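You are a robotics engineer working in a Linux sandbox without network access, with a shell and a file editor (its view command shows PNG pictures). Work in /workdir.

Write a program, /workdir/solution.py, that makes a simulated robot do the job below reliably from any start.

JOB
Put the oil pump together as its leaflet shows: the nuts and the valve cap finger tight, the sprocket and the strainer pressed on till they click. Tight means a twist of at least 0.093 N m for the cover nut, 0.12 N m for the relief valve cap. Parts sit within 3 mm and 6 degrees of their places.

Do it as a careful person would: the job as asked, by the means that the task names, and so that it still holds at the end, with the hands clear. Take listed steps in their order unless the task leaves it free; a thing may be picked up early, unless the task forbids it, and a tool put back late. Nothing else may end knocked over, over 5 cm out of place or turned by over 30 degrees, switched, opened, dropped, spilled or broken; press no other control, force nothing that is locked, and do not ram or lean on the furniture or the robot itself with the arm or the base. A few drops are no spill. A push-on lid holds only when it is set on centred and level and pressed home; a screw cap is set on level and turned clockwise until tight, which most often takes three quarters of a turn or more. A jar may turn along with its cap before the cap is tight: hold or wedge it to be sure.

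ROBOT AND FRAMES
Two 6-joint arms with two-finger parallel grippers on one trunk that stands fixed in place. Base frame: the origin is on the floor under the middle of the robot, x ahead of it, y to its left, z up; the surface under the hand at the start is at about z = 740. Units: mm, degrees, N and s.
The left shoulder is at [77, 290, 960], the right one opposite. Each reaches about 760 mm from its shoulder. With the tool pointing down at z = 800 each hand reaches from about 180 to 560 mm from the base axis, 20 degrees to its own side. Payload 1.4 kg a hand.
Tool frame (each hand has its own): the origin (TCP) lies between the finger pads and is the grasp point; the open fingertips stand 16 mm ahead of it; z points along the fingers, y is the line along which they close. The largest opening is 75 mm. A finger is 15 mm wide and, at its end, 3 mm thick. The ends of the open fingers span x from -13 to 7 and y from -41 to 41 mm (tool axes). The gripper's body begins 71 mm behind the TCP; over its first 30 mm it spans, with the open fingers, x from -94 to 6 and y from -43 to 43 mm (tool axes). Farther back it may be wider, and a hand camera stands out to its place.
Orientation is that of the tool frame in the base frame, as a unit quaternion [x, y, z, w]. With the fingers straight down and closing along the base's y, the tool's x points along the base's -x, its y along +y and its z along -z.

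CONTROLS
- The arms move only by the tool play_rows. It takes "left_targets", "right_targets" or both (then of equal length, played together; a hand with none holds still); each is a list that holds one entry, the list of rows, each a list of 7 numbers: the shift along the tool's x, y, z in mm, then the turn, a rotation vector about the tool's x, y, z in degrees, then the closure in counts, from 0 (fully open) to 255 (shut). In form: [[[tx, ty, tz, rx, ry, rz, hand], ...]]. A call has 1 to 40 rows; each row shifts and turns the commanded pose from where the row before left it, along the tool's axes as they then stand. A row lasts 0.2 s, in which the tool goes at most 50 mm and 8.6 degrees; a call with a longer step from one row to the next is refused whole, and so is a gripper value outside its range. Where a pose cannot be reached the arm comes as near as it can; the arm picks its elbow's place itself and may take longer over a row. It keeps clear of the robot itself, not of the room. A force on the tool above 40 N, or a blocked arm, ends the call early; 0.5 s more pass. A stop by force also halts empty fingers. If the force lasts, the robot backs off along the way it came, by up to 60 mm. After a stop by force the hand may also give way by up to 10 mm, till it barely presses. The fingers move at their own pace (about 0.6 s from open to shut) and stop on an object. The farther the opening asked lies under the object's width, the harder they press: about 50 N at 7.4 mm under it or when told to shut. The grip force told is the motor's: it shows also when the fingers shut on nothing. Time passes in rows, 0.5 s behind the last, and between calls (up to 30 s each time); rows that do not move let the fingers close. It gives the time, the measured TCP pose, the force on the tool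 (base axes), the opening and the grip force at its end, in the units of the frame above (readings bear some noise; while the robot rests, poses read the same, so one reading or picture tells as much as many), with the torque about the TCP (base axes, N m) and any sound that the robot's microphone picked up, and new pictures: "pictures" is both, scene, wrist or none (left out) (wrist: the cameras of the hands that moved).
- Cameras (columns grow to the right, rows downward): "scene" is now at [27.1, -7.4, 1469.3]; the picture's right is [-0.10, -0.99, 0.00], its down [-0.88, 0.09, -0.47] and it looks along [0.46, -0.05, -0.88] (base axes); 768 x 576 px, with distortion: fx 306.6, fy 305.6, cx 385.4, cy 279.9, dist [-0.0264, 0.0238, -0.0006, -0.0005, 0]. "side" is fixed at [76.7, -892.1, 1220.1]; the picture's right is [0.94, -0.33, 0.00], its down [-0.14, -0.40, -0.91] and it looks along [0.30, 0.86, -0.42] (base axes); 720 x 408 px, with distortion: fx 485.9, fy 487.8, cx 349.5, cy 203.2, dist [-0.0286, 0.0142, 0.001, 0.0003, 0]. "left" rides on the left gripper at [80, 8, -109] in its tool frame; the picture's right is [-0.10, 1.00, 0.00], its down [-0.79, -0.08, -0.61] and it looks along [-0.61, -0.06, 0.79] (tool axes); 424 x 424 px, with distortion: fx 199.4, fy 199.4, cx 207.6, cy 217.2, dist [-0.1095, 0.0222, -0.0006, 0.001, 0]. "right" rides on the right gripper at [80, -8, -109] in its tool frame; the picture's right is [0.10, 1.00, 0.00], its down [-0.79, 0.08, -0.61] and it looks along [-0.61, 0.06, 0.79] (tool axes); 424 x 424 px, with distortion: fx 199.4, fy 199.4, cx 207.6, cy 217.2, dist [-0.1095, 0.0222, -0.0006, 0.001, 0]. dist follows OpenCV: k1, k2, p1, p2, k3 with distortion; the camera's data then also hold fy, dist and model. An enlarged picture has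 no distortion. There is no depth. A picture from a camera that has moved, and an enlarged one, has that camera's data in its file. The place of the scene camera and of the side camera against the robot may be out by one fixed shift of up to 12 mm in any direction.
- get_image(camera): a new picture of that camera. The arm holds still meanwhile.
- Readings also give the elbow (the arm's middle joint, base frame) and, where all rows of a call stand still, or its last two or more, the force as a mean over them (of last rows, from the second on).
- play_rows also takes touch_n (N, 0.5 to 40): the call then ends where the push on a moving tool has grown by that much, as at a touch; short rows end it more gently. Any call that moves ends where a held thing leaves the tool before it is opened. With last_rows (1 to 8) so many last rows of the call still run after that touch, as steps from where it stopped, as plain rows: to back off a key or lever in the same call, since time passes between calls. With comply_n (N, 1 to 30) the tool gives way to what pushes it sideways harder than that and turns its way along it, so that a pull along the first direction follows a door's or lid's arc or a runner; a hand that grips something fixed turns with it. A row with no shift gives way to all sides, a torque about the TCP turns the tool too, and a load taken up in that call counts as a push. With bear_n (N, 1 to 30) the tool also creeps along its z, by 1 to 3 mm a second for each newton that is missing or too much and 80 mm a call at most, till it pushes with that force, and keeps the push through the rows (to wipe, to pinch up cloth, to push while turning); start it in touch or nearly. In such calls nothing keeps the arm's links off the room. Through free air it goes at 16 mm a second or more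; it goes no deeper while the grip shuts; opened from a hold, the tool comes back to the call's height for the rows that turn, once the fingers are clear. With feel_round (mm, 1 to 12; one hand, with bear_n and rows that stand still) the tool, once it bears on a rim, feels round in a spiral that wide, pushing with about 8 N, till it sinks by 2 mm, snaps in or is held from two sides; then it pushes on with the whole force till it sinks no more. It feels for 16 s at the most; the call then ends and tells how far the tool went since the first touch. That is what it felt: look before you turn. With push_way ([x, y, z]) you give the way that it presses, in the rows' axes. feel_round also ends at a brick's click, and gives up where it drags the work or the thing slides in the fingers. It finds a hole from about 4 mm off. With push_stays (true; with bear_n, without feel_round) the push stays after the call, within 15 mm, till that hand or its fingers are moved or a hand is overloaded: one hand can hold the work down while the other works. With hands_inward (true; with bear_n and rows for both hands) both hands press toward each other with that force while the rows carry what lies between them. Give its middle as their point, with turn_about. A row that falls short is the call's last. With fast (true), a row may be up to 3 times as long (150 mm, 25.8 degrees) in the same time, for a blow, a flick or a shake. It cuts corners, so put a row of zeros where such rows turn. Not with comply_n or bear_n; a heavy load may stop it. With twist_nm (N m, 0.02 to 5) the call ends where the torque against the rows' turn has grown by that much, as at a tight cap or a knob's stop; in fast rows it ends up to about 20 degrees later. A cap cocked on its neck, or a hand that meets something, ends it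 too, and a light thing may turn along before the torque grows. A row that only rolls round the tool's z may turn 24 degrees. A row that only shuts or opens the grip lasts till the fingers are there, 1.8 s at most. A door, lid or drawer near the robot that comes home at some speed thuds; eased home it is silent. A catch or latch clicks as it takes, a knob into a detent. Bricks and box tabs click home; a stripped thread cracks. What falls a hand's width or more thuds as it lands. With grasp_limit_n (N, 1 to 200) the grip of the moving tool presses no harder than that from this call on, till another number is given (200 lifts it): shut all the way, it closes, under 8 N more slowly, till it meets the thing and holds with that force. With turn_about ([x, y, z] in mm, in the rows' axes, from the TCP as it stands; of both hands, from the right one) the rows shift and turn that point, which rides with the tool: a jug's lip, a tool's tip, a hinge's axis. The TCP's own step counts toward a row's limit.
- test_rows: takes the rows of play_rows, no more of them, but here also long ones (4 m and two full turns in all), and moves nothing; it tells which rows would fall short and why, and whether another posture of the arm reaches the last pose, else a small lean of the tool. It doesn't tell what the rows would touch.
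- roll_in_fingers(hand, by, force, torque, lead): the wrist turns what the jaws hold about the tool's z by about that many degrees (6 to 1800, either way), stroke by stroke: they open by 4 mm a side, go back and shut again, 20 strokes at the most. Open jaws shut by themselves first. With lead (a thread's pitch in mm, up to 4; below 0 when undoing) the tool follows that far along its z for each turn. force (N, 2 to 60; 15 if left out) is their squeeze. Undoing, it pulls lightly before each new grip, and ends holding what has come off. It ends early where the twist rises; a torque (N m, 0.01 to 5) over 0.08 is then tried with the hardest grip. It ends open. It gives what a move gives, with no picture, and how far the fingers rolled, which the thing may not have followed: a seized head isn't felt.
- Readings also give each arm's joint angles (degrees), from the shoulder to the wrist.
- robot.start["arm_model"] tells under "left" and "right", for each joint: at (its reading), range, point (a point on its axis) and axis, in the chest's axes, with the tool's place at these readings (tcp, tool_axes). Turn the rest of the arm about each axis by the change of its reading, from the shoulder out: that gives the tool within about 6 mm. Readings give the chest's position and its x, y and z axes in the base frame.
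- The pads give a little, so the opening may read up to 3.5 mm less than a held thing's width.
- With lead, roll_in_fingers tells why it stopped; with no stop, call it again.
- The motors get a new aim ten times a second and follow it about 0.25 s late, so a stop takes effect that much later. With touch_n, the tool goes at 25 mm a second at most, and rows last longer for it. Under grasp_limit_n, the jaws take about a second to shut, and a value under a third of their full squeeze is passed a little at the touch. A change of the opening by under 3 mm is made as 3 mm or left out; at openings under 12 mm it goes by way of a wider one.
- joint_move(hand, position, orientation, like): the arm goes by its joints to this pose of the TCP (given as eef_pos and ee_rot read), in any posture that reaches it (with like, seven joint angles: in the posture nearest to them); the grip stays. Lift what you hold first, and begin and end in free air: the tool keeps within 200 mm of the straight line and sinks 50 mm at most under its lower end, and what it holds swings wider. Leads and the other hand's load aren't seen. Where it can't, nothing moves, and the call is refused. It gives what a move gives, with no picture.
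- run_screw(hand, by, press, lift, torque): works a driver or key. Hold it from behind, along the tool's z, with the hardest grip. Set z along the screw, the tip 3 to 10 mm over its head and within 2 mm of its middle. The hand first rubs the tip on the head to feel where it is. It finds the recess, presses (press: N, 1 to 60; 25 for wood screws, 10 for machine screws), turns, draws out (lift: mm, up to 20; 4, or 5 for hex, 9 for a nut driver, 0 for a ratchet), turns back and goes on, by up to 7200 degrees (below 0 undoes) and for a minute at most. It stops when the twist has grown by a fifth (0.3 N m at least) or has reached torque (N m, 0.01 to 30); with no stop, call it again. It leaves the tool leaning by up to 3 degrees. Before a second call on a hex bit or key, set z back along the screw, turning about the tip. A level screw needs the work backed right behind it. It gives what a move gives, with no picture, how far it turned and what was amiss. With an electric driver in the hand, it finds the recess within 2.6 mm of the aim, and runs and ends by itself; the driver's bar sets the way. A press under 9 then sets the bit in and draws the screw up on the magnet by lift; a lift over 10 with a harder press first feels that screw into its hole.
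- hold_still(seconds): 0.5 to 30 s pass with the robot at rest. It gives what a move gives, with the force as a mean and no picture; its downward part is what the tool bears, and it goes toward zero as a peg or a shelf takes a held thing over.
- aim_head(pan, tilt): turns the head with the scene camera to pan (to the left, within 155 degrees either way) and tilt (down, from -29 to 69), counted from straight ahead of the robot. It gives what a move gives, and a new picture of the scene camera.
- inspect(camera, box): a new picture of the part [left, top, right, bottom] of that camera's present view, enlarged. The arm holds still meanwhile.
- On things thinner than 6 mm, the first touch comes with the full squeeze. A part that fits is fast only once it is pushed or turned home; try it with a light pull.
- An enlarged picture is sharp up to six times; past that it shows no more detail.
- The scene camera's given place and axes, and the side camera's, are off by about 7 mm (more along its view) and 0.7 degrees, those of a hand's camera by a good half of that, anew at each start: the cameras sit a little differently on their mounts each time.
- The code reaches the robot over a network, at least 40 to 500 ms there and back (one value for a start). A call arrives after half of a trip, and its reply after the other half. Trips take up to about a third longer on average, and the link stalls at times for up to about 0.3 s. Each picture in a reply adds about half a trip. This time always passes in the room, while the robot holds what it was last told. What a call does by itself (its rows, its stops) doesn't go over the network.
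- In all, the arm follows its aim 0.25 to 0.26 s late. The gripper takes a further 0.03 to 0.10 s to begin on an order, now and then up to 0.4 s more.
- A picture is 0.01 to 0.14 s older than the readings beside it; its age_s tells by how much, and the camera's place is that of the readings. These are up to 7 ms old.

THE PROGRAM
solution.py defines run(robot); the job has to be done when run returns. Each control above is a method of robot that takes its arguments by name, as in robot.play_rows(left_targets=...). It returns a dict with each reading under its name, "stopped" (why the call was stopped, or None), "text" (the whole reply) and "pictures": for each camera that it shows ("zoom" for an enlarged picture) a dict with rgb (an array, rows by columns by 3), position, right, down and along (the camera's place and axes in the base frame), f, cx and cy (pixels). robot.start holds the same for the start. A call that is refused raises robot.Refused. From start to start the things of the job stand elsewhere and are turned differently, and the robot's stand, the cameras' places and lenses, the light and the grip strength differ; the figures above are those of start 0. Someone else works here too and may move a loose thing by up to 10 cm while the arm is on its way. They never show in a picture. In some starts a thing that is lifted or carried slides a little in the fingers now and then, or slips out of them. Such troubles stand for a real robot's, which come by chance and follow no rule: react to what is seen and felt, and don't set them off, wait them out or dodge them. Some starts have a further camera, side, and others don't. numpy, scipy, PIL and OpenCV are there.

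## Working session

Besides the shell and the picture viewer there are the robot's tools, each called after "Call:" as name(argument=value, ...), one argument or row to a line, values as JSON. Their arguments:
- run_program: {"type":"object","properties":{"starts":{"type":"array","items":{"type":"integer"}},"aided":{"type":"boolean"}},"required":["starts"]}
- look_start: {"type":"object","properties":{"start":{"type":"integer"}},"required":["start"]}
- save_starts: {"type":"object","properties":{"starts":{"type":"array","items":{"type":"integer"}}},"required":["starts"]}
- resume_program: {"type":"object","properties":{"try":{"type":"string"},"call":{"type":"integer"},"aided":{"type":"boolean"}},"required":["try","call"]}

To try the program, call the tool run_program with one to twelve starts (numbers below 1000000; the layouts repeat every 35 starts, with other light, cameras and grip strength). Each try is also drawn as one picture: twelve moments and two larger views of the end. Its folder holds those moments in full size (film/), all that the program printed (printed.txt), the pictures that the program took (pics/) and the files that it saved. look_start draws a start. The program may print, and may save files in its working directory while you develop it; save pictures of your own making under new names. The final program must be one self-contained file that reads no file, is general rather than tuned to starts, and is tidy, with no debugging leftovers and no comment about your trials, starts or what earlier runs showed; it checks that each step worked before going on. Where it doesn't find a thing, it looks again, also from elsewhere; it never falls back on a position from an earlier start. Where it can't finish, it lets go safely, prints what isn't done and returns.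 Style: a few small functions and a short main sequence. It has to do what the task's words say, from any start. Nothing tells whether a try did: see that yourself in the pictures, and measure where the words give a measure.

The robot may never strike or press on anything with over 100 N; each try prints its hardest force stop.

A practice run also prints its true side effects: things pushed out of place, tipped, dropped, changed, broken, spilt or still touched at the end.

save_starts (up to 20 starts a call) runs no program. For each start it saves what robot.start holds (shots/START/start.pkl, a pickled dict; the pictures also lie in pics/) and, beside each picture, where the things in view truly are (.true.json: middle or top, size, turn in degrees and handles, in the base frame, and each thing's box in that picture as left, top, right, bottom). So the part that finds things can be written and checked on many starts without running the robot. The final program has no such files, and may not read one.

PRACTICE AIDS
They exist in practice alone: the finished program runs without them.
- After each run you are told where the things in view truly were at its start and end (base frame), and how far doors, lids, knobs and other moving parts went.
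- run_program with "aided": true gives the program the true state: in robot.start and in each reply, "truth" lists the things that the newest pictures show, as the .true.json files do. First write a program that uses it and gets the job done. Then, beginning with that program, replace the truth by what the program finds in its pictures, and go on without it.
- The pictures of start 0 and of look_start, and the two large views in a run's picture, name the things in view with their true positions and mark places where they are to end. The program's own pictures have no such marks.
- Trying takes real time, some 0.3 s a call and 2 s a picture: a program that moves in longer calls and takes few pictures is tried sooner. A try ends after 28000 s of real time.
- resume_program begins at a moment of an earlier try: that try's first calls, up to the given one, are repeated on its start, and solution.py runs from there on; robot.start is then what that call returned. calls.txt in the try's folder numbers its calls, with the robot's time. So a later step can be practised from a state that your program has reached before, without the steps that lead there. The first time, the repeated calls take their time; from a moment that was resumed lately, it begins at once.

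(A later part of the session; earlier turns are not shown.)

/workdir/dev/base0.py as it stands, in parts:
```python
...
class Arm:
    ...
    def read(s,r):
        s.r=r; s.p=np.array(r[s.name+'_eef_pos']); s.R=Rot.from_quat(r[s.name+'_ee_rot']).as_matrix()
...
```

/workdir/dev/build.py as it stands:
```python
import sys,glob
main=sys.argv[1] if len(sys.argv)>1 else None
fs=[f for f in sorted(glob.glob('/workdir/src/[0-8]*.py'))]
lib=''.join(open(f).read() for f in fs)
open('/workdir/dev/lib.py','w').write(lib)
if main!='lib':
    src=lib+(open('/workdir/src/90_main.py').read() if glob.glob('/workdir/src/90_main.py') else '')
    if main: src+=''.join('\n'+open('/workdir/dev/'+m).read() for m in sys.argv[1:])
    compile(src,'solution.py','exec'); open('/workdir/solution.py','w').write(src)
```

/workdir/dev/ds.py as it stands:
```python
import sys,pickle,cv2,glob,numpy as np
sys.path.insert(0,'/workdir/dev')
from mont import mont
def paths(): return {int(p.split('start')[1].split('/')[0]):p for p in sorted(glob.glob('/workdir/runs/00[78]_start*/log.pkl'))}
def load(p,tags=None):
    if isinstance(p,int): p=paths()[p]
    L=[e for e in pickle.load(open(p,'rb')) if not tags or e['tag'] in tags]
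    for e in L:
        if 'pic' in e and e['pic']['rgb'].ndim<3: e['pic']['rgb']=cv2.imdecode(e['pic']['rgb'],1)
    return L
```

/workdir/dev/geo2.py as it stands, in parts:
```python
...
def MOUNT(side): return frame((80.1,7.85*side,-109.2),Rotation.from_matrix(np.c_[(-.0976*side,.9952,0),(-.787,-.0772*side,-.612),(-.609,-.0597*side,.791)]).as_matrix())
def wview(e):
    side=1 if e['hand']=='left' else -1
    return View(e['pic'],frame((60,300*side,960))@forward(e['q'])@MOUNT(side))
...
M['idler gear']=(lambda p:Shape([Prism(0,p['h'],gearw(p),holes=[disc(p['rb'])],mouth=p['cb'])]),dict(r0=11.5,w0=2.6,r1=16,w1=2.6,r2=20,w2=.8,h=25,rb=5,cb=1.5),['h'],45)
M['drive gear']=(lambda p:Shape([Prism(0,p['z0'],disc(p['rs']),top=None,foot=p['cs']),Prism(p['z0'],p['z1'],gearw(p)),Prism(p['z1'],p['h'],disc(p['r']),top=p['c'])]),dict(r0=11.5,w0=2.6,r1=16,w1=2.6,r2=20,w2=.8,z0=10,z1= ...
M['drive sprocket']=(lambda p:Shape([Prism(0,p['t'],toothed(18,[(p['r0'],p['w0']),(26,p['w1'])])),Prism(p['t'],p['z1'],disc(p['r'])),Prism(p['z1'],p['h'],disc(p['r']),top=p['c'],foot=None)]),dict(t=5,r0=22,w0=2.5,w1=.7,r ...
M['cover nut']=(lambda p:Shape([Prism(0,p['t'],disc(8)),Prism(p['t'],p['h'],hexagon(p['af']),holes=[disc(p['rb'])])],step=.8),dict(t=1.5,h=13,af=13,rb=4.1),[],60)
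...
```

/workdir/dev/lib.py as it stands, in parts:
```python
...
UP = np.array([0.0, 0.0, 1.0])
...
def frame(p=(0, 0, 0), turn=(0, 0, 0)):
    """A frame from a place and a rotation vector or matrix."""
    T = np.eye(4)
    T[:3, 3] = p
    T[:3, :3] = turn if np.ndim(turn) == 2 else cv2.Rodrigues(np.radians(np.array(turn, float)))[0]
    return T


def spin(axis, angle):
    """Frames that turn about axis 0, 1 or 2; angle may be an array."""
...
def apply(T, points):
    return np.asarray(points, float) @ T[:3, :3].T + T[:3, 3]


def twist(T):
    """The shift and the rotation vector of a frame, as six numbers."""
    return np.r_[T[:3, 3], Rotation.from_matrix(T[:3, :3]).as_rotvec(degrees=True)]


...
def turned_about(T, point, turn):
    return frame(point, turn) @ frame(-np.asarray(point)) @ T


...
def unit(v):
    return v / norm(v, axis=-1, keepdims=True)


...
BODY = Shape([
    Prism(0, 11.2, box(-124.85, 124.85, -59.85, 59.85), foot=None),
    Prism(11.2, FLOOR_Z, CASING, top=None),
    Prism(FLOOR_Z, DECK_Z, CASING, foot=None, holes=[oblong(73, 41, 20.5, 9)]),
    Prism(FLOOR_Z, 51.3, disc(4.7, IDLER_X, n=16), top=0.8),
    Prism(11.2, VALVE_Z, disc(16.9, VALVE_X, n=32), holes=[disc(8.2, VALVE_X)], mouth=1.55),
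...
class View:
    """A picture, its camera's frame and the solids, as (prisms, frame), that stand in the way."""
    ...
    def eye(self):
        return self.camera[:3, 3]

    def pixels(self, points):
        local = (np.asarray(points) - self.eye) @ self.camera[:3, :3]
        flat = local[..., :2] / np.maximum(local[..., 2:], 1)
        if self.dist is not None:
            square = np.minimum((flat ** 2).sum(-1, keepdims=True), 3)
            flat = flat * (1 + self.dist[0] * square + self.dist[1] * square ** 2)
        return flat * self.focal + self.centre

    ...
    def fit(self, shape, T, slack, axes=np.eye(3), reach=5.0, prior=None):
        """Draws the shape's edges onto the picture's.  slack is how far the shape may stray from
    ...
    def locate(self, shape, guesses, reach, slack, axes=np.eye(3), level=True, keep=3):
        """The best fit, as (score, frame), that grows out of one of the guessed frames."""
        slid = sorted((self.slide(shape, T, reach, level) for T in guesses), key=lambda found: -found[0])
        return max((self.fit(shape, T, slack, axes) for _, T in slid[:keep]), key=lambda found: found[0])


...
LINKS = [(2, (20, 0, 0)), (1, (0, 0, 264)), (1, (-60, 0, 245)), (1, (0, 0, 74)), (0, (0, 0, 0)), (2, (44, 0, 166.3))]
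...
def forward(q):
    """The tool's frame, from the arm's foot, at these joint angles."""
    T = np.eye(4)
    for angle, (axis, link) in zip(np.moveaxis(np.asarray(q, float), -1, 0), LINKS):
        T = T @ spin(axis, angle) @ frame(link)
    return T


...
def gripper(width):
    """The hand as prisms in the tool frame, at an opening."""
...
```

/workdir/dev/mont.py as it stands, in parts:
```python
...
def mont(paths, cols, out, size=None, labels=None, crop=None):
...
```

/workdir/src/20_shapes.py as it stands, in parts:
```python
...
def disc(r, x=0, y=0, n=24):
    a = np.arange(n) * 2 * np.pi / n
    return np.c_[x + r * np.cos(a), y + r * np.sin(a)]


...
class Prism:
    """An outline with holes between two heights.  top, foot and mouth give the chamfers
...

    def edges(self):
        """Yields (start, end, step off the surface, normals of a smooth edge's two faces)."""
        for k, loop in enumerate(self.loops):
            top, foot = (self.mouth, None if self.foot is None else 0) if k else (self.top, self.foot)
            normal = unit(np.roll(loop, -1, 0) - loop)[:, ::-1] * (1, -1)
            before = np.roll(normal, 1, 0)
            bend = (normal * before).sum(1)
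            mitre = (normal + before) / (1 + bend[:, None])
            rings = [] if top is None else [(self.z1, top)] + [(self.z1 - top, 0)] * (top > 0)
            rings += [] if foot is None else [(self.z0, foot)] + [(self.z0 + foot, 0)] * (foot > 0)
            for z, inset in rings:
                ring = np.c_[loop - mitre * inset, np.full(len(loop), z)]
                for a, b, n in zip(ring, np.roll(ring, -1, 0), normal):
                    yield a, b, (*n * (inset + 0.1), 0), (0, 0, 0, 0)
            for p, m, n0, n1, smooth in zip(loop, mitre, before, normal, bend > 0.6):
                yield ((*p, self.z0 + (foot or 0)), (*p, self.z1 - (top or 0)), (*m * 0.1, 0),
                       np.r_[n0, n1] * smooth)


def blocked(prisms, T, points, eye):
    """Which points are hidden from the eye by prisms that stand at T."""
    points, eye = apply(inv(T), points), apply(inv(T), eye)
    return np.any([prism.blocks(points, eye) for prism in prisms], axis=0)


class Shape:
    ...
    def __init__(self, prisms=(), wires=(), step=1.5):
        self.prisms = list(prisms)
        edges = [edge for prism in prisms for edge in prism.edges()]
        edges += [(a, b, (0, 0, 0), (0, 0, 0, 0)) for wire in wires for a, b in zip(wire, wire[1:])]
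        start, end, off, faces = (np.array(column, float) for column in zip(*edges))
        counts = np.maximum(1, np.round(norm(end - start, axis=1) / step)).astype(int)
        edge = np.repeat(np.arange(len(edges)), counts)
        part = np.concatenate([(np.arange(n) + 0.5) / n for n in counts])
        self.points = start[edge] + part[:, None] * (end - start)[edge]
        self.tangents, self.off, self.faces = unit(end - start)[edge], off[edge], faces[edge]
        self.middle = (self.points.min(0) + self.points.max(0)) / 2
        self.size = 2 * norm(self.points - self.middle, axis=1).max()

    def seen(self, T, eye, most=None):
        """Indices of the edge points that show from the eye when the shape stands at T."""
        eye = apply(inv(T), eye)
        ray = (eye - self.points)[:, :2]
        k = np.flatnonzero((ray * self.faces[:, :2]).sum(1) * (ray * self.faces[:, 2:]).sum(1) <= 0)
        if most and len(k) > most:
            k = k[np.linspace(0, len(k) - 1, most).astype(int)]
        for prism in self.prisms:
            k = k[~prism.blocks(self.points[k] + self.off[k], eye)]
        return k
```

View /workdir/dev/v.png

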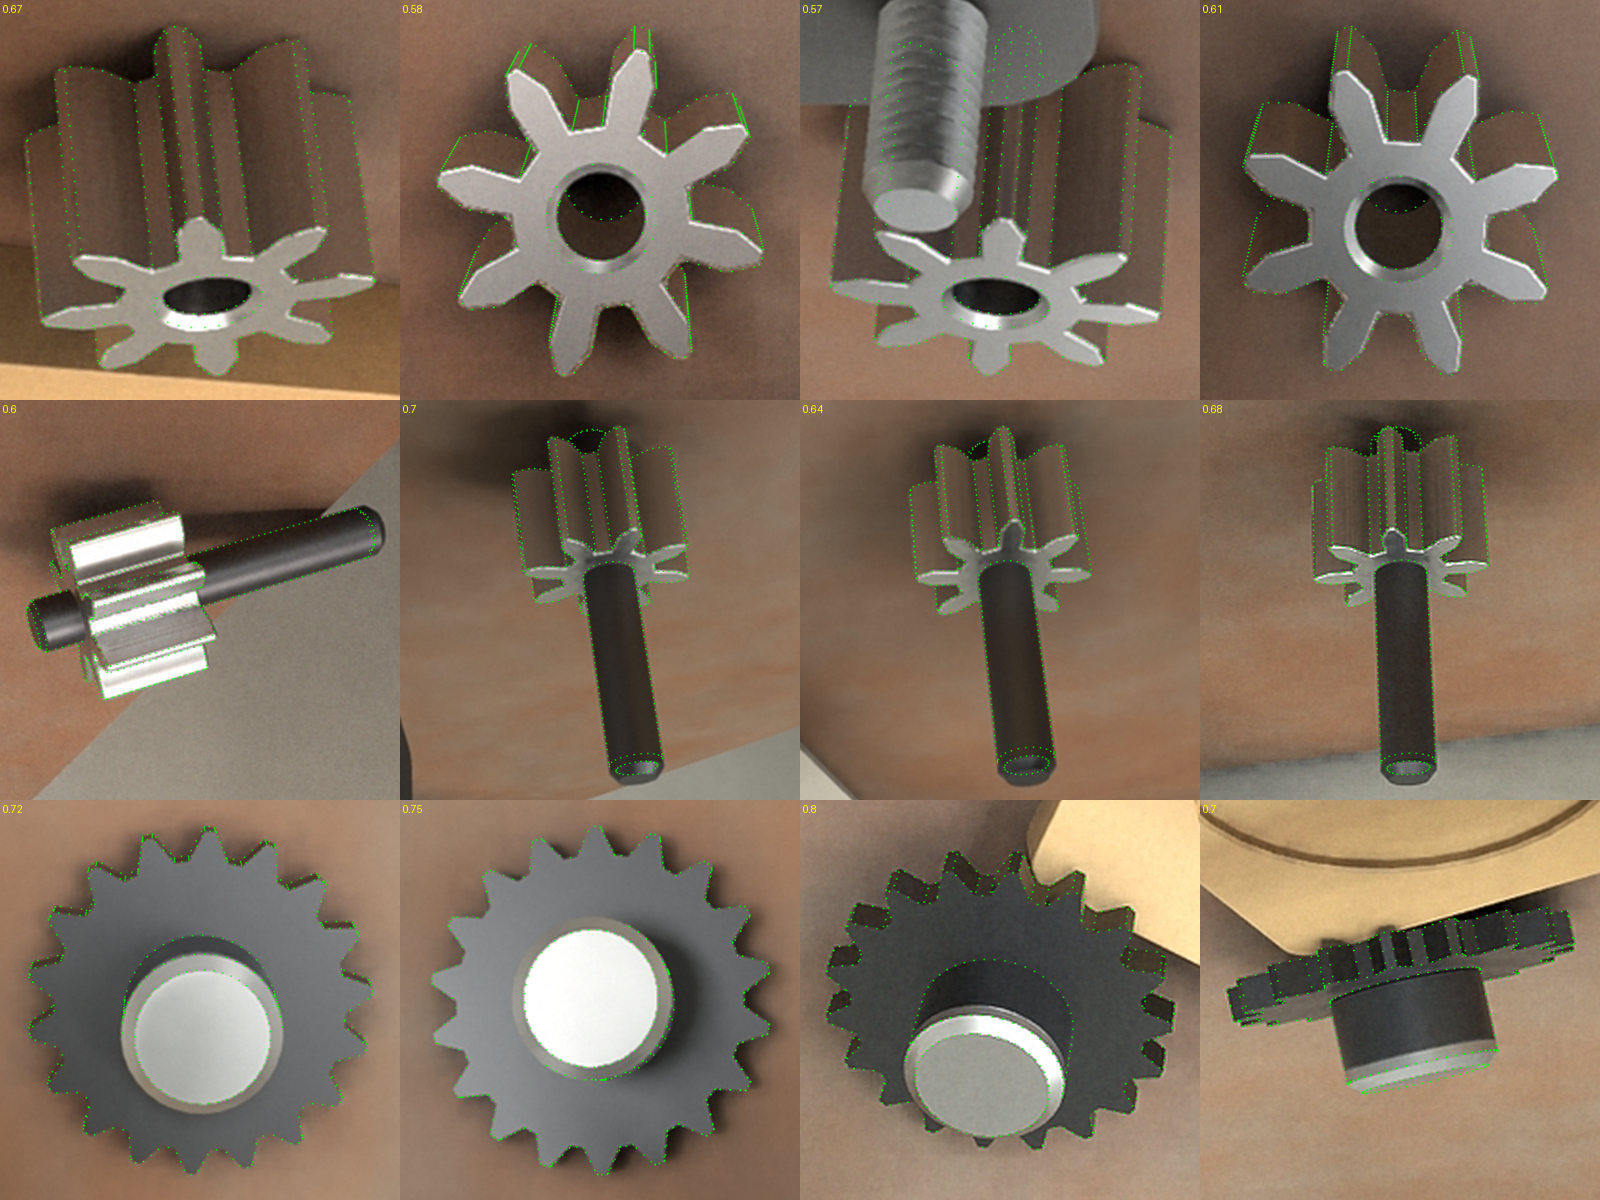

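```bash
cd /workdir; export OPENBLAS_NUM_THREADS=1; python3 - <<'E'
s=open('src/20_shapes.py').read()
a=s.index('    def edges(self):');b=s.index('def blocked(')
s=s[:a]+'''    def edges(self):
        """Yields start, end, the step off the solid, both faces' normals, and whether the edge is smooth."""
        for k, loop in enumerate(self.loops):
            top, foot = (self.mouth, None if self.foot is None else 0) if k else (self.top, self.foot)
            loop = np.c_[loop, np.zeros(len(loop))]
            normal = np.cross(unit(np.roll(loop, -1, 0) - loop), UP)
            before = np.roll(normal, 1, 0)
            bend = (normal * before).sum(1)
            mitre = (normal + before) / (1 + bend[:, None])
            for z, chamfer, way in ((self.z1, top, UP), (self.z0, foot, -UP)):
                if chamfer is not None:
                    ring = loop - mitre * chamfer + z * UP
                    for a, b, n in zip(ring, np.roll(ring, -1, 0), normal):
                        yield a, b, n * (chamfer + 0.1), way, n + way * (chamfer > 0), False
                if chamfer:
                    ring = loop + z * UP - way * chamfer
                    for a, b, n in zip(ring, np.roll(ring, -1, 0), normal):
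                        yield a, b, n * 0.1 + way * chamfer, n, n + way, False
            for p, m, n0, n1, smooth in zip(loop, mitre, before, normal, bend > 0.6):
                yield p + (self.z0 + (foot or 0)) * UP, p + (self.z1 - (top or 0)) * UP, m * 0.1, n0, n1, smooth


'''+s[b:]
a=s.index('        edges += [(a, b');b=s.index('        counts =')
s=s[:a]+'''        edges += [(a, b, *np.zeros((3, 3)), False) for wire in wires for a, b in zip(wire, wire[1:])]
        start, end, off, *faces, smooth = (np.array(column) for column in zip(*edges))
'''+s[b:]
s=s.replace('''        self.tangents, self.off, self.faces = unit(end - start)[edge], off[edge], faces[edge]
''','''        self.tangents, self.off, self.smooth = unit(end - start)[edge], off[edge], smooth[edge]
        self.faces = np.array(faces)[:, edge]
''')
a=s.index('        ray = (eye - self.points)[:, :2]');b=s.index('        if most and')
s=s[:a]+'''        facing = ((eye - self.points) * self.faces).sum(2)
        k = np.flatnonzero((facing.max(0) >= 0) & ~(self.smooth & (facing.min(0) > 0)))
'''+s[b:]
open('src/20_shapes.py','w').write(s)
E
cd dev; python3 build.py lib; python3 - <<'E'
s=open('geo2.py').read()
s=s.replace("dict(r0=11.5,w0=2.6,r1=16,w1=2.6,r2=20,w2=.8,z0=10,z1=35,h=83,rs=5.8,cs=1,r=6,c=1.5),['h','r2','r1']","dict(r0=10.5,w0=2.45,r1=16,w1=2.7,r2=19.8,w2=.9,z0=10.5,z1=35.5,h=84,rs=5.9,cs=1.2,r=6,c=1.8),['r2','r1']")
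s=s.replace("Prism(p['t'],p['z1'],disc(p['r'])),Prism(p['z1'],p['h'],disc(p['r']),top=p['c'],foot=None)","Prism(p['t'],p['z1'],disc(p['r']),top=None),Prism(p['z1'],p['h'],disc(p['r']),top=p['c'])").replace("r=12,z1=17,h=19.5,c=1.5","r=11.5,z1=16,h=19,c=1.8").replace("r0=22,w0=2.5","r0=21.8,w0=2.8")
open('geo2.py','w').write(s)
E
python3 geo2.py 'drive gear',sprocket,nut,plunger,cap,'pump cover' 2
```

```text
drive gear 3.985288143157959 [0.36 0.63 0.67 0.62 0.67 0.73 0.67 0.59 0.61 0.65 0.55 0.56 0.73 0.63
 0.53 0.54 0.46 0.64]
{'r0': (10.63, 0.03), 'w0': (2.43, 0.03), 'w1': (2.72, 0.02), 'w2': (0.91, 0.02), 'z0': (10.43, 0.12), 'z1': (35.43, 0.13), 'h': (84.91, 0.16), 'rs': (5.86, 0.07), 'cs': (0.94, 0.17), 'r': (5.94, 0.01), 'c': (1.54, 0.04)} [0.64 0.7  0.65 0.69 0.76 0.63 0.58 0.6  0.59 0.56 0.62 0.65 0.65 0.52
 0.57 0.46 0.7 ]
drive sprocket 5.773988485336304 [0.74 0.81 0.77 0.65 0.76 0.71 0.76 0.74 0.76 0.7  0.7  0.77 0.64 0.65
 0.67 0.66 0.74 0.7  0.7  0.67]
{'t': (4.81, 0.02), 'r0': (21.84, 0.02), 'w0': (2.79, 0.01), 'w1': (0.73, 0.01), 'r': (11.54, 0.01), 'z1': (15.14, 0.04), 'h': (18.9, 0.03), 'c': (1.8, 0.01)} [0.73 0.82 0.79 0.66 0.78 0.75 0.78 0.72 0.79 0.75 0.7  0.79 0.65 0.7
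 0.69 0.71 0.78 0.71 0.74 0.67]
cover nut 2.5657804012298584 [0.65 0.59 0.64 0.62 0.57 0.6  0.62 0.69 0.67 0.63 0.62 0.67 0.57 0.59
 0.65 0.55 0.64 0.61 0.7  0.67]
{'t': (0.93, 0.03), 'h': (11.47, 0.05), 'af': (12.29, 0.02), 'rb': (3.98, 0.01)} [0.78 0.76 0.64 0.7  0.72 0.67 0.71 0.66 0.69 0.74 0.78 0.78 0.77 0.76
 0.74 0.66 0.78 0.77 0.72 0.79]
relief plunger 1.211954116821289 [0.71 0.58 0.65 0.7  0.69 0.69 0.67 0.73 0.71 0.5  0.69 0.72 0.46 0.62
 0.48 0.61 0.85 0.66]
{'r': (8.09, 0.02), 'c': (-0.01, 0.01)} [0.87 0.68 0.7  0.81 0.81 0.79 0.79 0.83 0.94 0.79 0.8  0.63 0.61 0.82
 0.79]
relief valve cap 2.950791835784912 [0.63 0.74 0.67 0.61 0.72 0.57 0.77 0.6  0.43 0.25 0.37 0.45]
{'z0': (6.84, 0.23), 'rs': (7.69, 0.25), 'z1': (8.84, 0.23), 'h': (18.77, 0.23), 'af': (21.78, 0.02)} [0.62 0.85 0.73 0.64 0.72 0.72 0.76 0.76]
pump cover 0.7584912776947021 [0.74 0.53 0.68 0.74 0.68 0.71 0.72 0.74 0.57 0.73 0.74 0.72 0.73 0.73
 0.32 0.72]
{'t': (7.23, 0.07), 'rc': (10.06, 0.08), 'rh': (4.56, 0.02), 'x0': (47.08, 0.04), 'x1': (-46.05, 0.04), 'y1': (30.0, 0.03), 'h': (29.36, 0.1), 'r': (13.81, 0.02), 'bx': (-15.99, 0.05), 'rb': (6.23, 0.03)} [0.89 0.67 0.8  0.84 0.83 0.85 0.84 0.85 0.61 0.85 0.86 0.82 0.79 0.82
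 0.77]
```

View /workdir/dev/v.png

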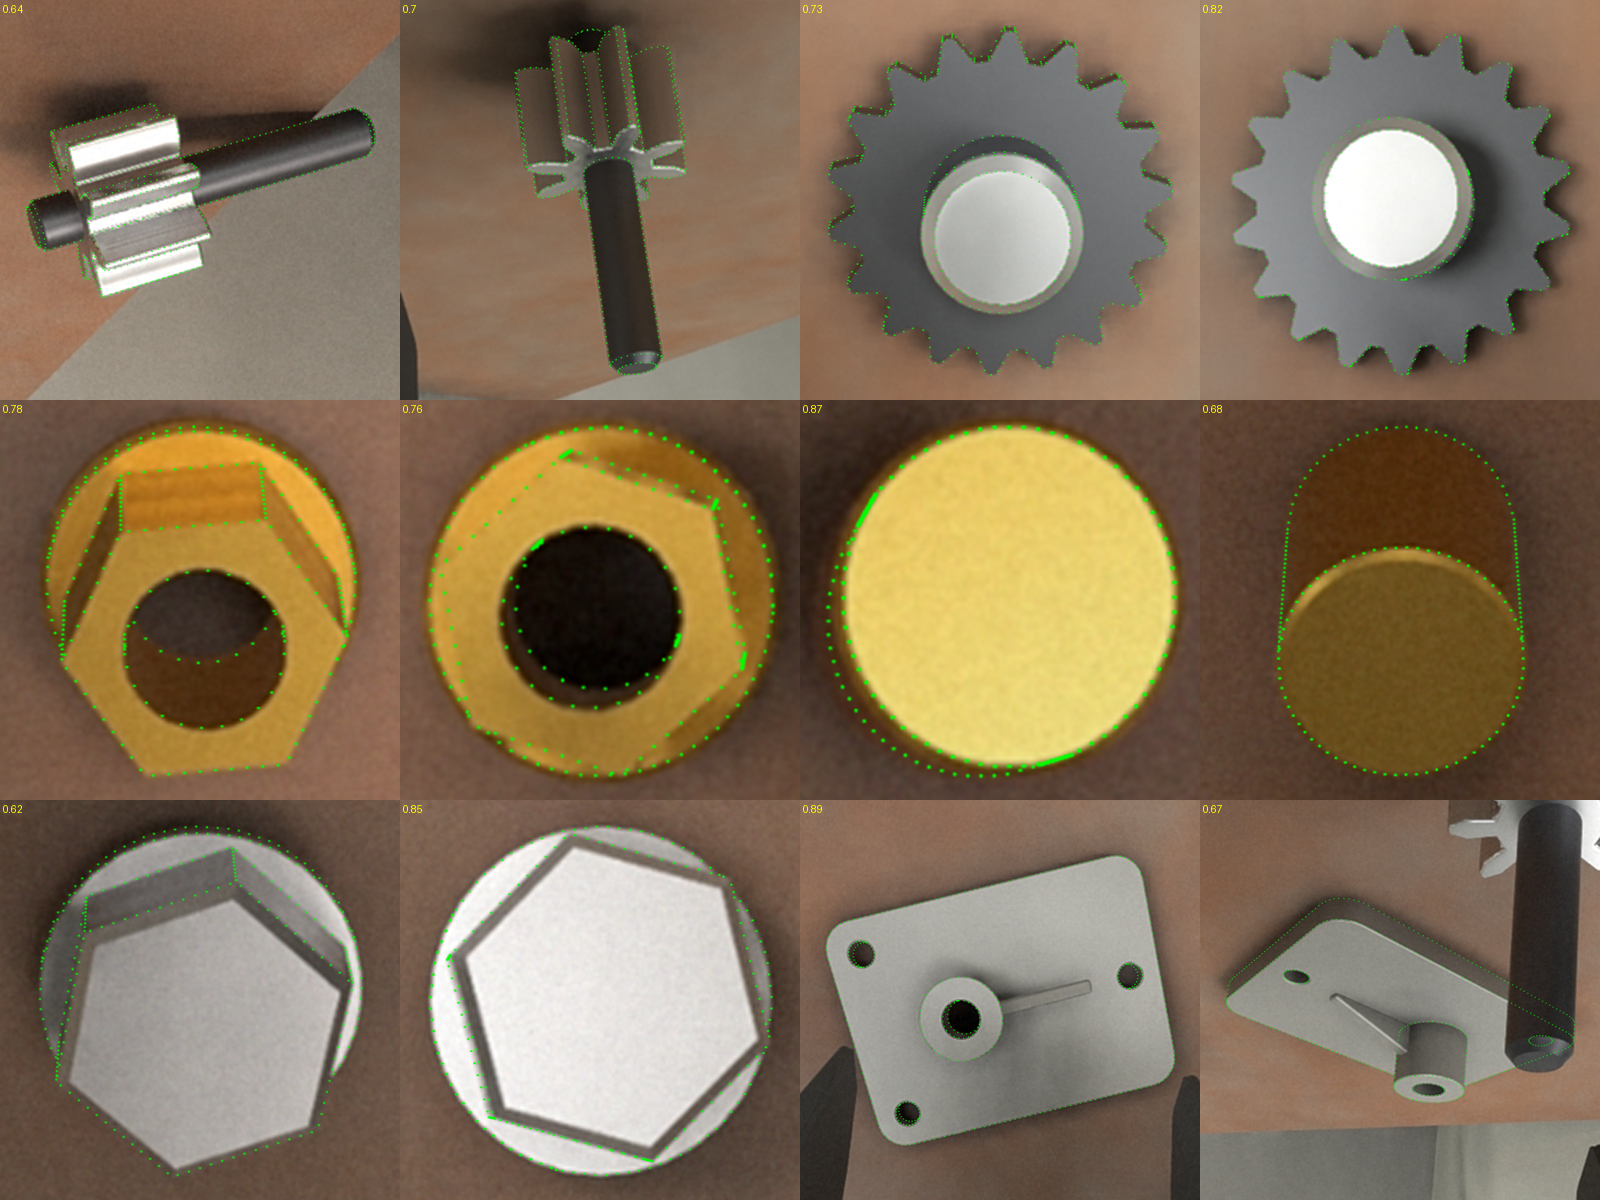

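```bash
cd /workdir/dev; export OPENBLAS_NUM_THREADS=1; cat > t.py <<'E'
from geo2 import *
F=[]
for s in paths():
    for e in load(s,['fing']): e['start']=s;F.append(e)
pickle.dump(F,open('fing.pkl','wb'))
ims=[]
for e in F[:6]:
    v=wview(e);side=1 if e['hand']=='left' else -1
    v.camera=MOUNT(side);im=np.clip((v.rgb/255.)**.5*300,0,255).astype(np.uint8)
    im=cv2.resize(im,None,fx=1.3,fy=1.3,interpolation=cv2.INTER_CUBIC)
    for sg in (1,-1):
        for P in [(7,37.5,16),(-6,37.5,16),(7,40.5,16),(7,37.5,-12),(7,37.5,-40)]:
            p=v.pixels(np.array(P)*(1,sg,1))*1.3;cv2.circle(im,tuple(map(int,p)),2,(0,255,0),-1)
    ims.append(im);print(e['w'],e['pic']['f'])
mont(ims,3,'v.png')
E
python3 t.py; ls ../runs/005_start0/pics | head -50 | tr '\n' ' '
```

```text
75.0 585.7
75.0 585.7
75.1 585.7
75.1 585.7
74.9 585.7
74.9 585.7
000_left.json 000_left.png 000_right.json 000_right.png 000_scene.json 000_scene.png 000_side.json 000_side.png 004_scene.json 004_scene.png 005_zoom.json 005_zoom.png 006_zoom.json 006_zoom.png 008_left.json 008_left.png 010_zoom.json 010_zoom.png 011_left.json 011_left.png 012_zoom.json 012_zoom.png 013_left.json 013_left.png 015_zoom.json 015_zoom.png 016_left.json 016_left.png 017_zoom.json 017_zoom.png 019_left.json 019_left.png 020_zoom.json 020_zoom.png 021_left.json 021_left.png 023_zoom.json 023_zoom.png 024_left.json 024_left.png 026_zoom.json 026_zoom.png 027_left.json 027_left.png 028_zoom.json 028_zoom.png 029_left.json 029_left.png 031_zoom.json 031_zoom.png 
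```

View /workdir/dev/v.png

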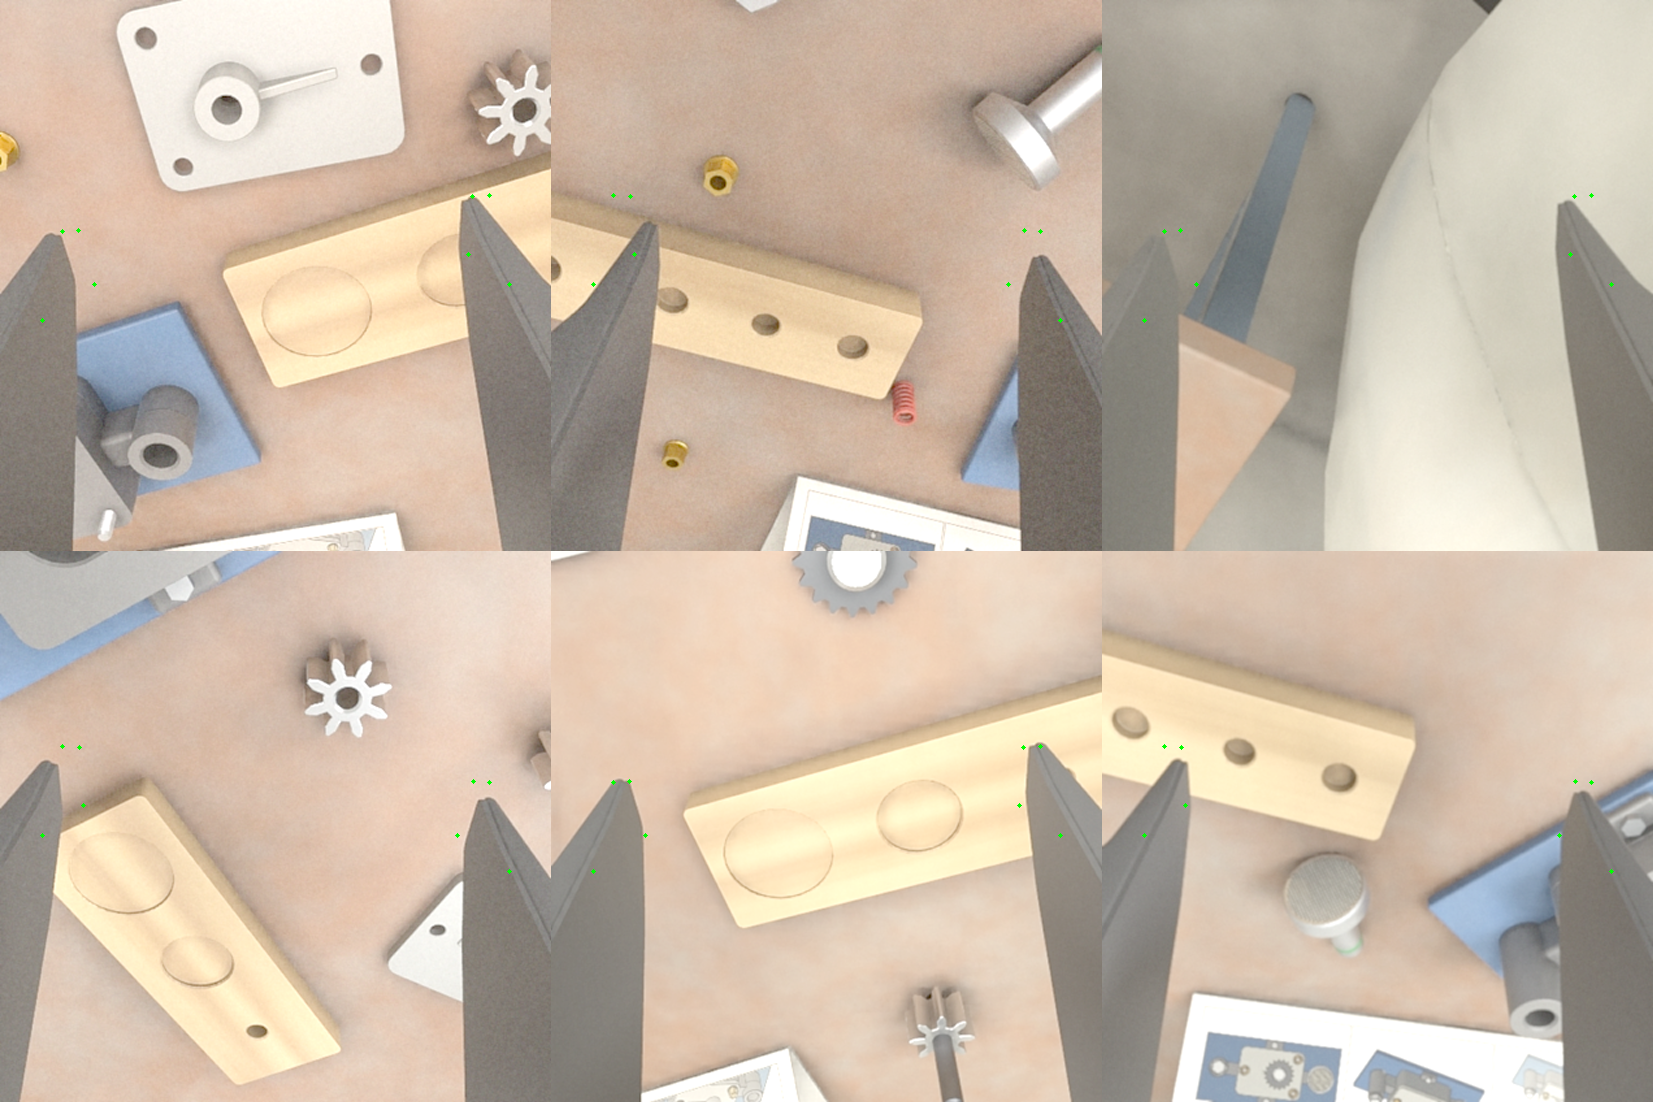

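```bash
cd /workdir/dev; export OPENBLAS_NUM_THREADS=1; cat > cal5.py <<'E'
from geo2 import *
def bodyT(truth):
    t=[t for t in truth if t['name']=='oil pump body'][0];return frame((*t['centre'][:2],740))@spin(2,t['yaw'])
if __name__=='__main__':
  O={}
  for s in paths():
    L=load(s,['base','body','sbody']);B=bodyT(L[0]['truth']);o=[];t0=time.time()
    for e in L[1:]:
        if e['tag']=='sbody':
            v=View(e['pic']);sc,T=v.locate(BODY,[B],40,(15,15,15,3,3,3));o.append(dict(hand='scene',sc=sc,X=inv(v.camera)@T,cam=v.camera));continue
        v=wview(e);side=1 if e['hand']=='left' else -1
        v.screens=[(gripper(e['w']),v.camera@inv(MOUNT(side)))]
        c=B[:3,3];G=[frame((v.eye-c)*(1-k))@turned_about(B,c,unit(v.eye-c)*a) for a in(-8,-4,0,4,8) for k in(.92,.96,1,1.04,1.08)]
        sc,T=v.locate(BODY,G,80,(20,20,20,6,6,6),level=False)
        sc,T=v.fit(BODY,T,(20,20,20,6,6,6))
        o.append(dict(hand=e['hand'],sc=sc,X=inv(v.camera)@T,q=e['q'],cmd=e['cmd']))
    O[s]=dict(B=B,obs=o);print(s,np.round([x['sc'] for x in o],2),round(time.time()-t0,1),flush=True)
  pickle.dump(O,open('cal5.pkl','wb'))
E
python3 cal5.py
```

```text
2 [0.74 0.71 0.73 0.67 0.65 0.74 0.62 0.72 0.72 0.72 0.58 0.63 0.54 0.72
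 0.7 ] 3.7
26 [0.76 0.62 0.56 0.57 0.6  0.58 0.6  0.49 0.66 0.68 0.7  0.64 0.71 0.7
 0.72] 3.8
0 [0.74 0.65 0.67 0.58 0.63 0.62 0.64 0.71 0.63 0.68 0.52 0.72 0.66 0.65
 0.65] 3.9
1 [0.72 0.65 0.71 0.74 0.62 0.66 0.75 0.77 0.68 0.72 0.75 0.58 0.65 0.58
 0.7 ] 3.6
10 [0.72 0.68 0.65 0.67 0.65 0.62 0.54 0.69 0.69 0.67 0.67 0.66 0.71 0.76
 0.67] 3.6
11 [0.73 0.71 0.7  0.76 0.58 0.7  0.78 0.63 0.7  0.73 0.67 0.67 0.58 0.56
 0.7 ] 3.5
12 [0.73 0.71 0.72 0.72 0.6  0.7  0.67 0.72 0.7  0.69 0.67 0.63 0.72 0.72
 0.63] 3.5
13 [0.7  0.63 0.72 0.59 0.61 0.56 0.68 0.69 0.64 0.66 0.62 0.64 0.75 0.75
 0.67] 3.5
16 [0.69 0.71 0.67 0.66 0.39 0.57 0.26 0.71 0.77 0.66 0.6  0.63 0.64 0.75
 0.73] 3.5
28 [0.74 0.68 0.55 0.61 0.5  0.67 0.6  0.71 0.69 0.68 0.6  0.51 0.5  0.71
 0.67] 3.6
31 [0.4  0.7  0.73 0.68 0.73 0.65 0.67 0.64 0.7  0.69 0.75 0.66 0.69 0.69
 0.69] 3.5
6 [0.72 0.69 0.72 0.64 0.75 0.61 0.73 0.78 0.75 0.65 0.64 0.61 0.58 0.73
 0.72] 3.6
8 [0.64 0.71 0.64 0.6  0.51 0.69 0.55 0.67 0.68 0.73 0.71 0.73 0.65 0.74
 0.71] 3.6
9 [0.76 0.71 0.7  0.66 0.56 0.62 0.75 0.69 0.7  0.7  0.65 0.63 0.72 0.72
 0.75] 3.6
```

```bash
cd /workdir/dev; export OPENBLAS_NUM_THREADS=1; cat > cal6.py <<'E'
from geo2 import *
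O=pickle.load(open('cal5.pkl','rb'))
def grav(q):
    # gravity torque proxies about shoulder, elbow, pitch (N m) with guessed masses
    T=np.eye(4);Ts=[]
    for a,(ax,l) in zip(q,LINKS):
        T=T@spin(ax,a);Ts.append(T.copy());T=T@frame(l)
    coms=[(1,apply(Ts[1],(0,0,132)),1.3),(2,apply(Ts[2],(-50,0,125)),1.0),(3,apply(Ts[3],(0,0,60)),.45),(4,apply(Ts[4],(0,0,30)),.4),(5,apply(Ts[5],(10,0,70)),.7)]
    out=np.zeros(6)
    for j in range(1,6):
        axis=Ts[j][:3,LINKS[j][0]]
        out[j]=sum(np.cross(c-Ts[j][:3,3],(0,0,-9.81*m))@axis for k,c,m in coms if k>=j)/1000
    return out
def model(o,x,side,opt):
    q=o['q']+x[:6]+x[12:18]*o['g']+x[18:24]*o['d']
    return frame((60,300*side,960))@frame(x[24:27],x[27:30])@forward(q)@frame(x[6:9],x[9:12])@MOUNT(side)
def fitall(opt,verbose=False):
    R=[];X=[];BB=[]
    for s,D in O.items():
        obs=[o for o in D['obs'] if o['hand']!='scene' and o['sc']>.48]
        for o in obs:
            if 'g' not in o: o['g']=grav(o['q']);o['d']=np.tanh((o['cmd']-o['q'])/.2)
        sig=np.r_[[4]*6,[4]*3,[.4]*3,np.array(opt.get('flex',[0]*6))+1e-5,np.array(opt.get('play',[0]*6))+1e-5,[opt.get('base',1e-5)]*3,[opt.get('baserot',1e-5)]*3]
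        mean=np.zeros(30);mean[12:18]=opt.get('flex0',0);mean[18:24]=opt.get('play0',0)
        free=np.flatnonzero(sig>1e-4);n=len(free)
        def unpack(z):
            xs=[mean.copy(),mean.copy()]
            for i in (0,1): xs[i][free]+=z[i*n:i*n+n]*sig[free]
            return xs,D['B']@frame((*z[-3:-1],0),(0,0,z[-1]))
        def res(z):
            xs,B=unpack(z);r=[]
            for o in obs:
                i=int(o['hand']=='right');r.append(twist(frame((0,0,-45))@inv(B)@model(o,xs[i],1-2*i,opt)@o['X']@frame((0,0,45)))/np.array([.7,.7,.7,.2,.2,.2]))
            return np.r_[np.ravel(r),z[:-3],z[-3:]/opt.get('bs',10)]
        f=least_squares(res,np.zeros(2*n+3),loss='soft_l1',f_scale=2,max_nfev=12)
        R.append(f.fun[:len(obs)*6].reshape(-1,6)*[.7,.7,.7,.2,.2,.2]);xs,B=unpack(f.x);X+=xs;BB.append(f.x[-3:]);D['xs']=xs;D['Bfit']=B
    R=np.vstack(R);X=np.array(X)
    print(opt,'\n rms',np.round(R.std(0),2),'mad',np.round(np.median(abs(R),0)*1.48,2),'body err',np.round(np.sqrt(np.mean(np.square(BB),0)),2))
    print(' mean',np.round(X.mean(0)[free],2),'\n sd  ',np.round(X.std(0)[free],2))
    return X
if __name__=='__main__':
    fitall({})
    fitall(dict(flex=[0,.2,.2,.4,.4,0]))
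    fitall(dict(play=[.2]*6))
    fitall(dict(base=2,baserot=.3))
E
time python3 cal6.py
```

```text
{} 
 rms [1.12 1.02 1.54 0.32 0.28 0.18] mad [0.77 0.73 0.94 0.25 0.25 0.2 ] body err [7.72 6.07 1.34]
 mean [-0.25  0.09  0.4   0.08  0.03 -0.1   0.7  -0.26 -0.91  0.06 -0.06  0.  ] 
 sd   [1.41 0.59 1.   2.39 1.57 2.34 4.15 2.38 3.86 0.28 0.25 0.03]
{'flex': [0, 0.2, 0.2, 0.4, 0.4, 0]} 
 rms [1.07 0.87 1.35 0.28 0.25 0.18] mad [0.78 0.67 0.85 0.23 0.2  0.19] body err [5.89 7.61 1.37]
 mean [-0.14  0.11  0.17  0.28  0.05 -0.09  0.64 -0.31 -0.06  0.06 -0.06  0.
  0.01 -0.03  0.2  -0.18] 
 sd   [1.48 1.   1.14 2.36 1.59 2.35 4.1  2.29 3.56 0.27 0.23 0.03 0.04 0.09
 0.28 0.46]
{'play': [0.2, 0.2, 0.2, 0.2, 0.2, 0.2]} 
 rms [1.04 0.93 1.36 0.24 0.24 0.17] mad [0.62 0.67 0.72 0.19 0.19 0.16] body err [7.17 5.44 1.26]
 mean [-0.32  0.22  0.19  0.15 -0.01 -0.15  0.61 -0.25 -0.76  0.07 -0.07  0.
 -0.06  0.01  0.04 -0.05  0.06  0.02] 
 sd   [1.34 0.65 1.07 2.45 1.6  2.29 4.05 2.37 3.86 0.35 0.23 0.03 0.12 0.13
 0.14 0.11 0.14 0.08]
{'base': 2, 'baserot': 0.3} 
 rms [0.93 0.85 1.24 0.24 0.2  0.15] mad [0.65 0.55 0.51 0.17 0.15 0.16] body err [6.34 3.86 1.06]
 mean [-0.11  0.27  0.5  -0.04  0.06 -0.09  0.68 -0.26 -1.04  0.06 -0.06  0.
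 -0.14 -0.01  0.38  0.03 -0.38 -0.  ] 
 sd   [1.12 0.42 0.89 2.34 1.53 2.38 4.12 2.26 3.49 0.25 0.24 0.03 2.84 1.98
 1.08 0.3  0.3  0.01]
real	1m29.407s
user	1m28.734s
sys	0m0.070s
```

```bash
cd /workdir/dev; export OPENBLAS_NUM_THREADS=1; cat > cal7.py <<'E'
from cal6 import *
# linearised analysis: jacobians once, then compare parameter groups by marginal likelihood
def chain(o,x,side):
    q=o['q']+x['off']+x['flex']*o['g']+x['play']*o['d']+x['gain']*np.radians(o['q']-[0,30,100,30,0,0])+x['sin']*np.sin(np.radians(2*o['q']))+x['cos']*np.cos(np.radians(2*o['q']))
    T=frame((60,300*side,960))@frame(x['base'],x['baserot'])
    for j,(a,(ax,l)) in enumerate(zip(q,LINKS)): T=T@spin(ax,a)@frame(np.array(l)+x['link'][3*j:3*j+3],x['linkrot'][3*j:3*j+3])
    X=o['X'].copy();c=apply(X,(0,0,45));X[2,3]+=c[2]*x['foc'][0]/100;X[:3,3]+=c*x['scale'][0]/100
    return T@frame(x['mt'],x['mr'])@MOUNT(side)@X
G=dict(off=6,mt=3,mr=3,flex=6,play=6,gain=6,sin=6,cos=6,base=3,baserot=3,link=18,linkrot=18,foc=1,scale=1)
def build():
    import cal6;fitall({});out=[]
    for s,D in O.items():
        for i,h in enumerate(('left','right')):
            obs=[o for o in D['obs'] if o['hand']==h and o['sc']>.48];x0={k:np.zeros(n) for k,n in G.items()};z=D['xs'][i];x0['off']=z[:6].copy();x0['mt']=z[6:9].copy();x0['mr']=z[9:12].copy()
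            def res(x,b=np.zeros(3)): return np.ravel([twist(frame((0,0,-45))@inv(D['Bfit']@frame((*b[:2],0),(0,0,b[2])))@chain(o,x,1-2*i)@frame((0,0,45))) for o in obs])
            r=res(x0);J={}
            for k,n in G.items(): J[k]=np.stack([(res({**x0,k:x0[k]+.01*e})-r)/.01 for e in np.eye(n)],1)
            J['b']=np.stack([(res(x0,.01*e)-r)/.01 for e in np.eye(3)],1)
            r=r-sum(J[k]@x0[k] for k in ('off','mt','mr'))-J['b']@twist(inv(D['B'])@D['Bfit'])[[0,1,5]]
            out.append(dict(s=s,h=h,r=r,J=J,obs=obs))
    pickle.dump(out,open('cal7.pkl','wb'))
import os
if not os.path.exists('cal7.pkl'): build()
A=pickle.load(open('cal7.pkl','rb'))
from scipy.optimize import minimize
def run(groups,glob=(),show=True):
    names=['nt','nr']+[g if isinstance(g,str) else f'{g[0]}{g[1]}' for g in groups]
    def JJ(a,g): return a['J'][g] if isinstance(g,str) else a['J'][g[0]][:,np.atleast_1d(g[1])]
    def nll(lp,ret=False):
        s=np.exp(lp);tot=0;H=0;gg=0
        for a in A:
            n=len(a['r'])//6;C=np.diag(np.tile([s[0]]*3+[s[1]]*3,n)**2)+a['J']['b']@a['J']['b'].T*.3**2
            for g,x in zip(groups,s[2:]): C=C+JJ(a,g)@JJ(a,g).T*x*x
            Lc=np.linalg.cholesky(C);y=np.linalg.solve(Lc,a['r']);tot+=np.log(np.diag(Lc)).sum()+y@y/2
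            if glob: K=np.linalg.solve(Lc,np.hstack([JJ(a,g) for g in glob]));H=H+K.T@K;gg=gg+K.T@y
        if glob:
            m=np.linalg.solve(H+np.eye(len(H))*.1,gg);tot-=gg@m/2
            if ret: return -m,np.sqrt(np.diag(np.linalg.inv(H+np.eye(len(H))*.1)))
        return tot
    f=minimize(nll,np.log([.7,.2]+[1]*len(groups)),method='L-BFGS-B',options=dict(maxiter=25))
    print(round(f.fun,1),{n:round(float(x),2) for n,x in zip(names,np.exp(f.x))},glob and [np.round(x,2) for x in nll(f.x,True)],flush=True)
if __name__=='__main__':
    b=['off','mt','mr'];run(b)
    for g in ['flex','play','gain','base','baserot','link','linkrot','foc','scale']: run(b+[g])
    for g in ['flex','play','gain','foc','scale']: print(g);run(b,[g])
E
time python3 cal7.py
```

```text
{} 
 rms [1.12 1.02 1.54 0.32 0.28 0.18] mad [0.77 0.73 0.94 0.25 0.25 0.2 ] body err [7.72 6.07 1.34]
 mean [-0.25  0.09  0.4   0.08  0.03 -0.1   0.7  -0.26 -0.91  0.06 -0.06  0.  ] 
 sd   [1.41 0.59 1.   2.39 1.57 2.34 4.15 2.38 3.86 0.28 0.25 0.03]
982.6 {'nt': 2.47, 'nr': 0.27, 'off': 2.05, 'mt': 3.63, 'mr': 0.27} ()
957.7 {'nt': 2.15, 'nr': 0.27, 'off': 2.14, 'mt': 3.72, 'mr': 0.27, 'flex': 0.07} ()
957.5 {'nt': 2.26, 'nr': 0.24, 'off': 2.07, 'mt': 3.64, 'mr': 0.27, 'play': 0.12} ()
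942.8 {'nt': 1.81, 'nr': 0.26, 'off': 2.13, 'mt': 3.69, 'mr': 0.27, 'gain': 0.27} ()
748.8 {'nt': 1.38, 'nr': 0.26, 'off': 1.59, 'mt': 3.39, 'mr': 0.27, 'base': 6.17} ()
922.7 {'nt': 2.27, 'nr': 0.23, 'off': 2.09, 'mt': 3.53, 'mr': 0.27, 'baserot': 0.57} ()
782.4 {'nt': 1.25, 'nr': 0.26, 'off': 1.6, 'mt': 2.49, 'mr': 0.26, 'link': 2.87} ()
972.9 {'nt': 2.43, 'nr': 0.25, 'off': 2.03, 'mt': 3.64, 'mr': 0.18, 'linkrot': 0.2} ()
972.0 {'nt': 2.45, 'nr': 0.27, 'off': 2.03, 'mt': 2.46, 'mr': 0.27, 'foc': 1.6} ()
971.6 {'nt': 2.44, 'nr': 0.27, 'off': 2.03, 'mt': 2.58, 'mr': 0.27, 'scale': 1.59} ()
flex
961.7 {'nt': 2.41, 'nr': 0.26, 'off': 2.06, 'mt': 3.68, 'mr': 0.28} [array([-0.  ,  0.04,  0.01,  0.41, -0.34, -1.04]), array([3.16, 0.01, 0.06, 0.1 , 0.08, 1.23])]
play
962.9 {'nt': 2.39, 'nr': 0.26, 'off': 2.06, 'mt': 3.67, 'mr': 0.28} [array([-0.08,  0.01,  0.02, -0.08,  0.07,  0.01]), array([0.03, 0.03, 0.04, 0.04, 0.02, 0.03])]
gain
966.7 {'nt': 2.39, 'nr': 0.26, 'off': 2.06, 'mt': 3.7, 'mr': 0.27} [array([-0.15,  0.24,  0.14, -0.06,  0.16,  0.02]), array([0.06, 0.14, 0.14, 0.13, 0.05, 0.01])]
foc
982.6 {'nt': 2.47, 'nr': 0.27, 'off': 2.05, 'mt': 3.63, 'mr': 0.27} [array([0.02]), array([0.22])]
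scale
982.5 {'nt': 2.47, 'nr': 0.27, 'off': 2.05, 'mt': 3.61, 'mr': 0.27} [array([-0.07]), array([0.22])]
real	0m26.760s
user	0m26.506s
sys	0m0.064s
```

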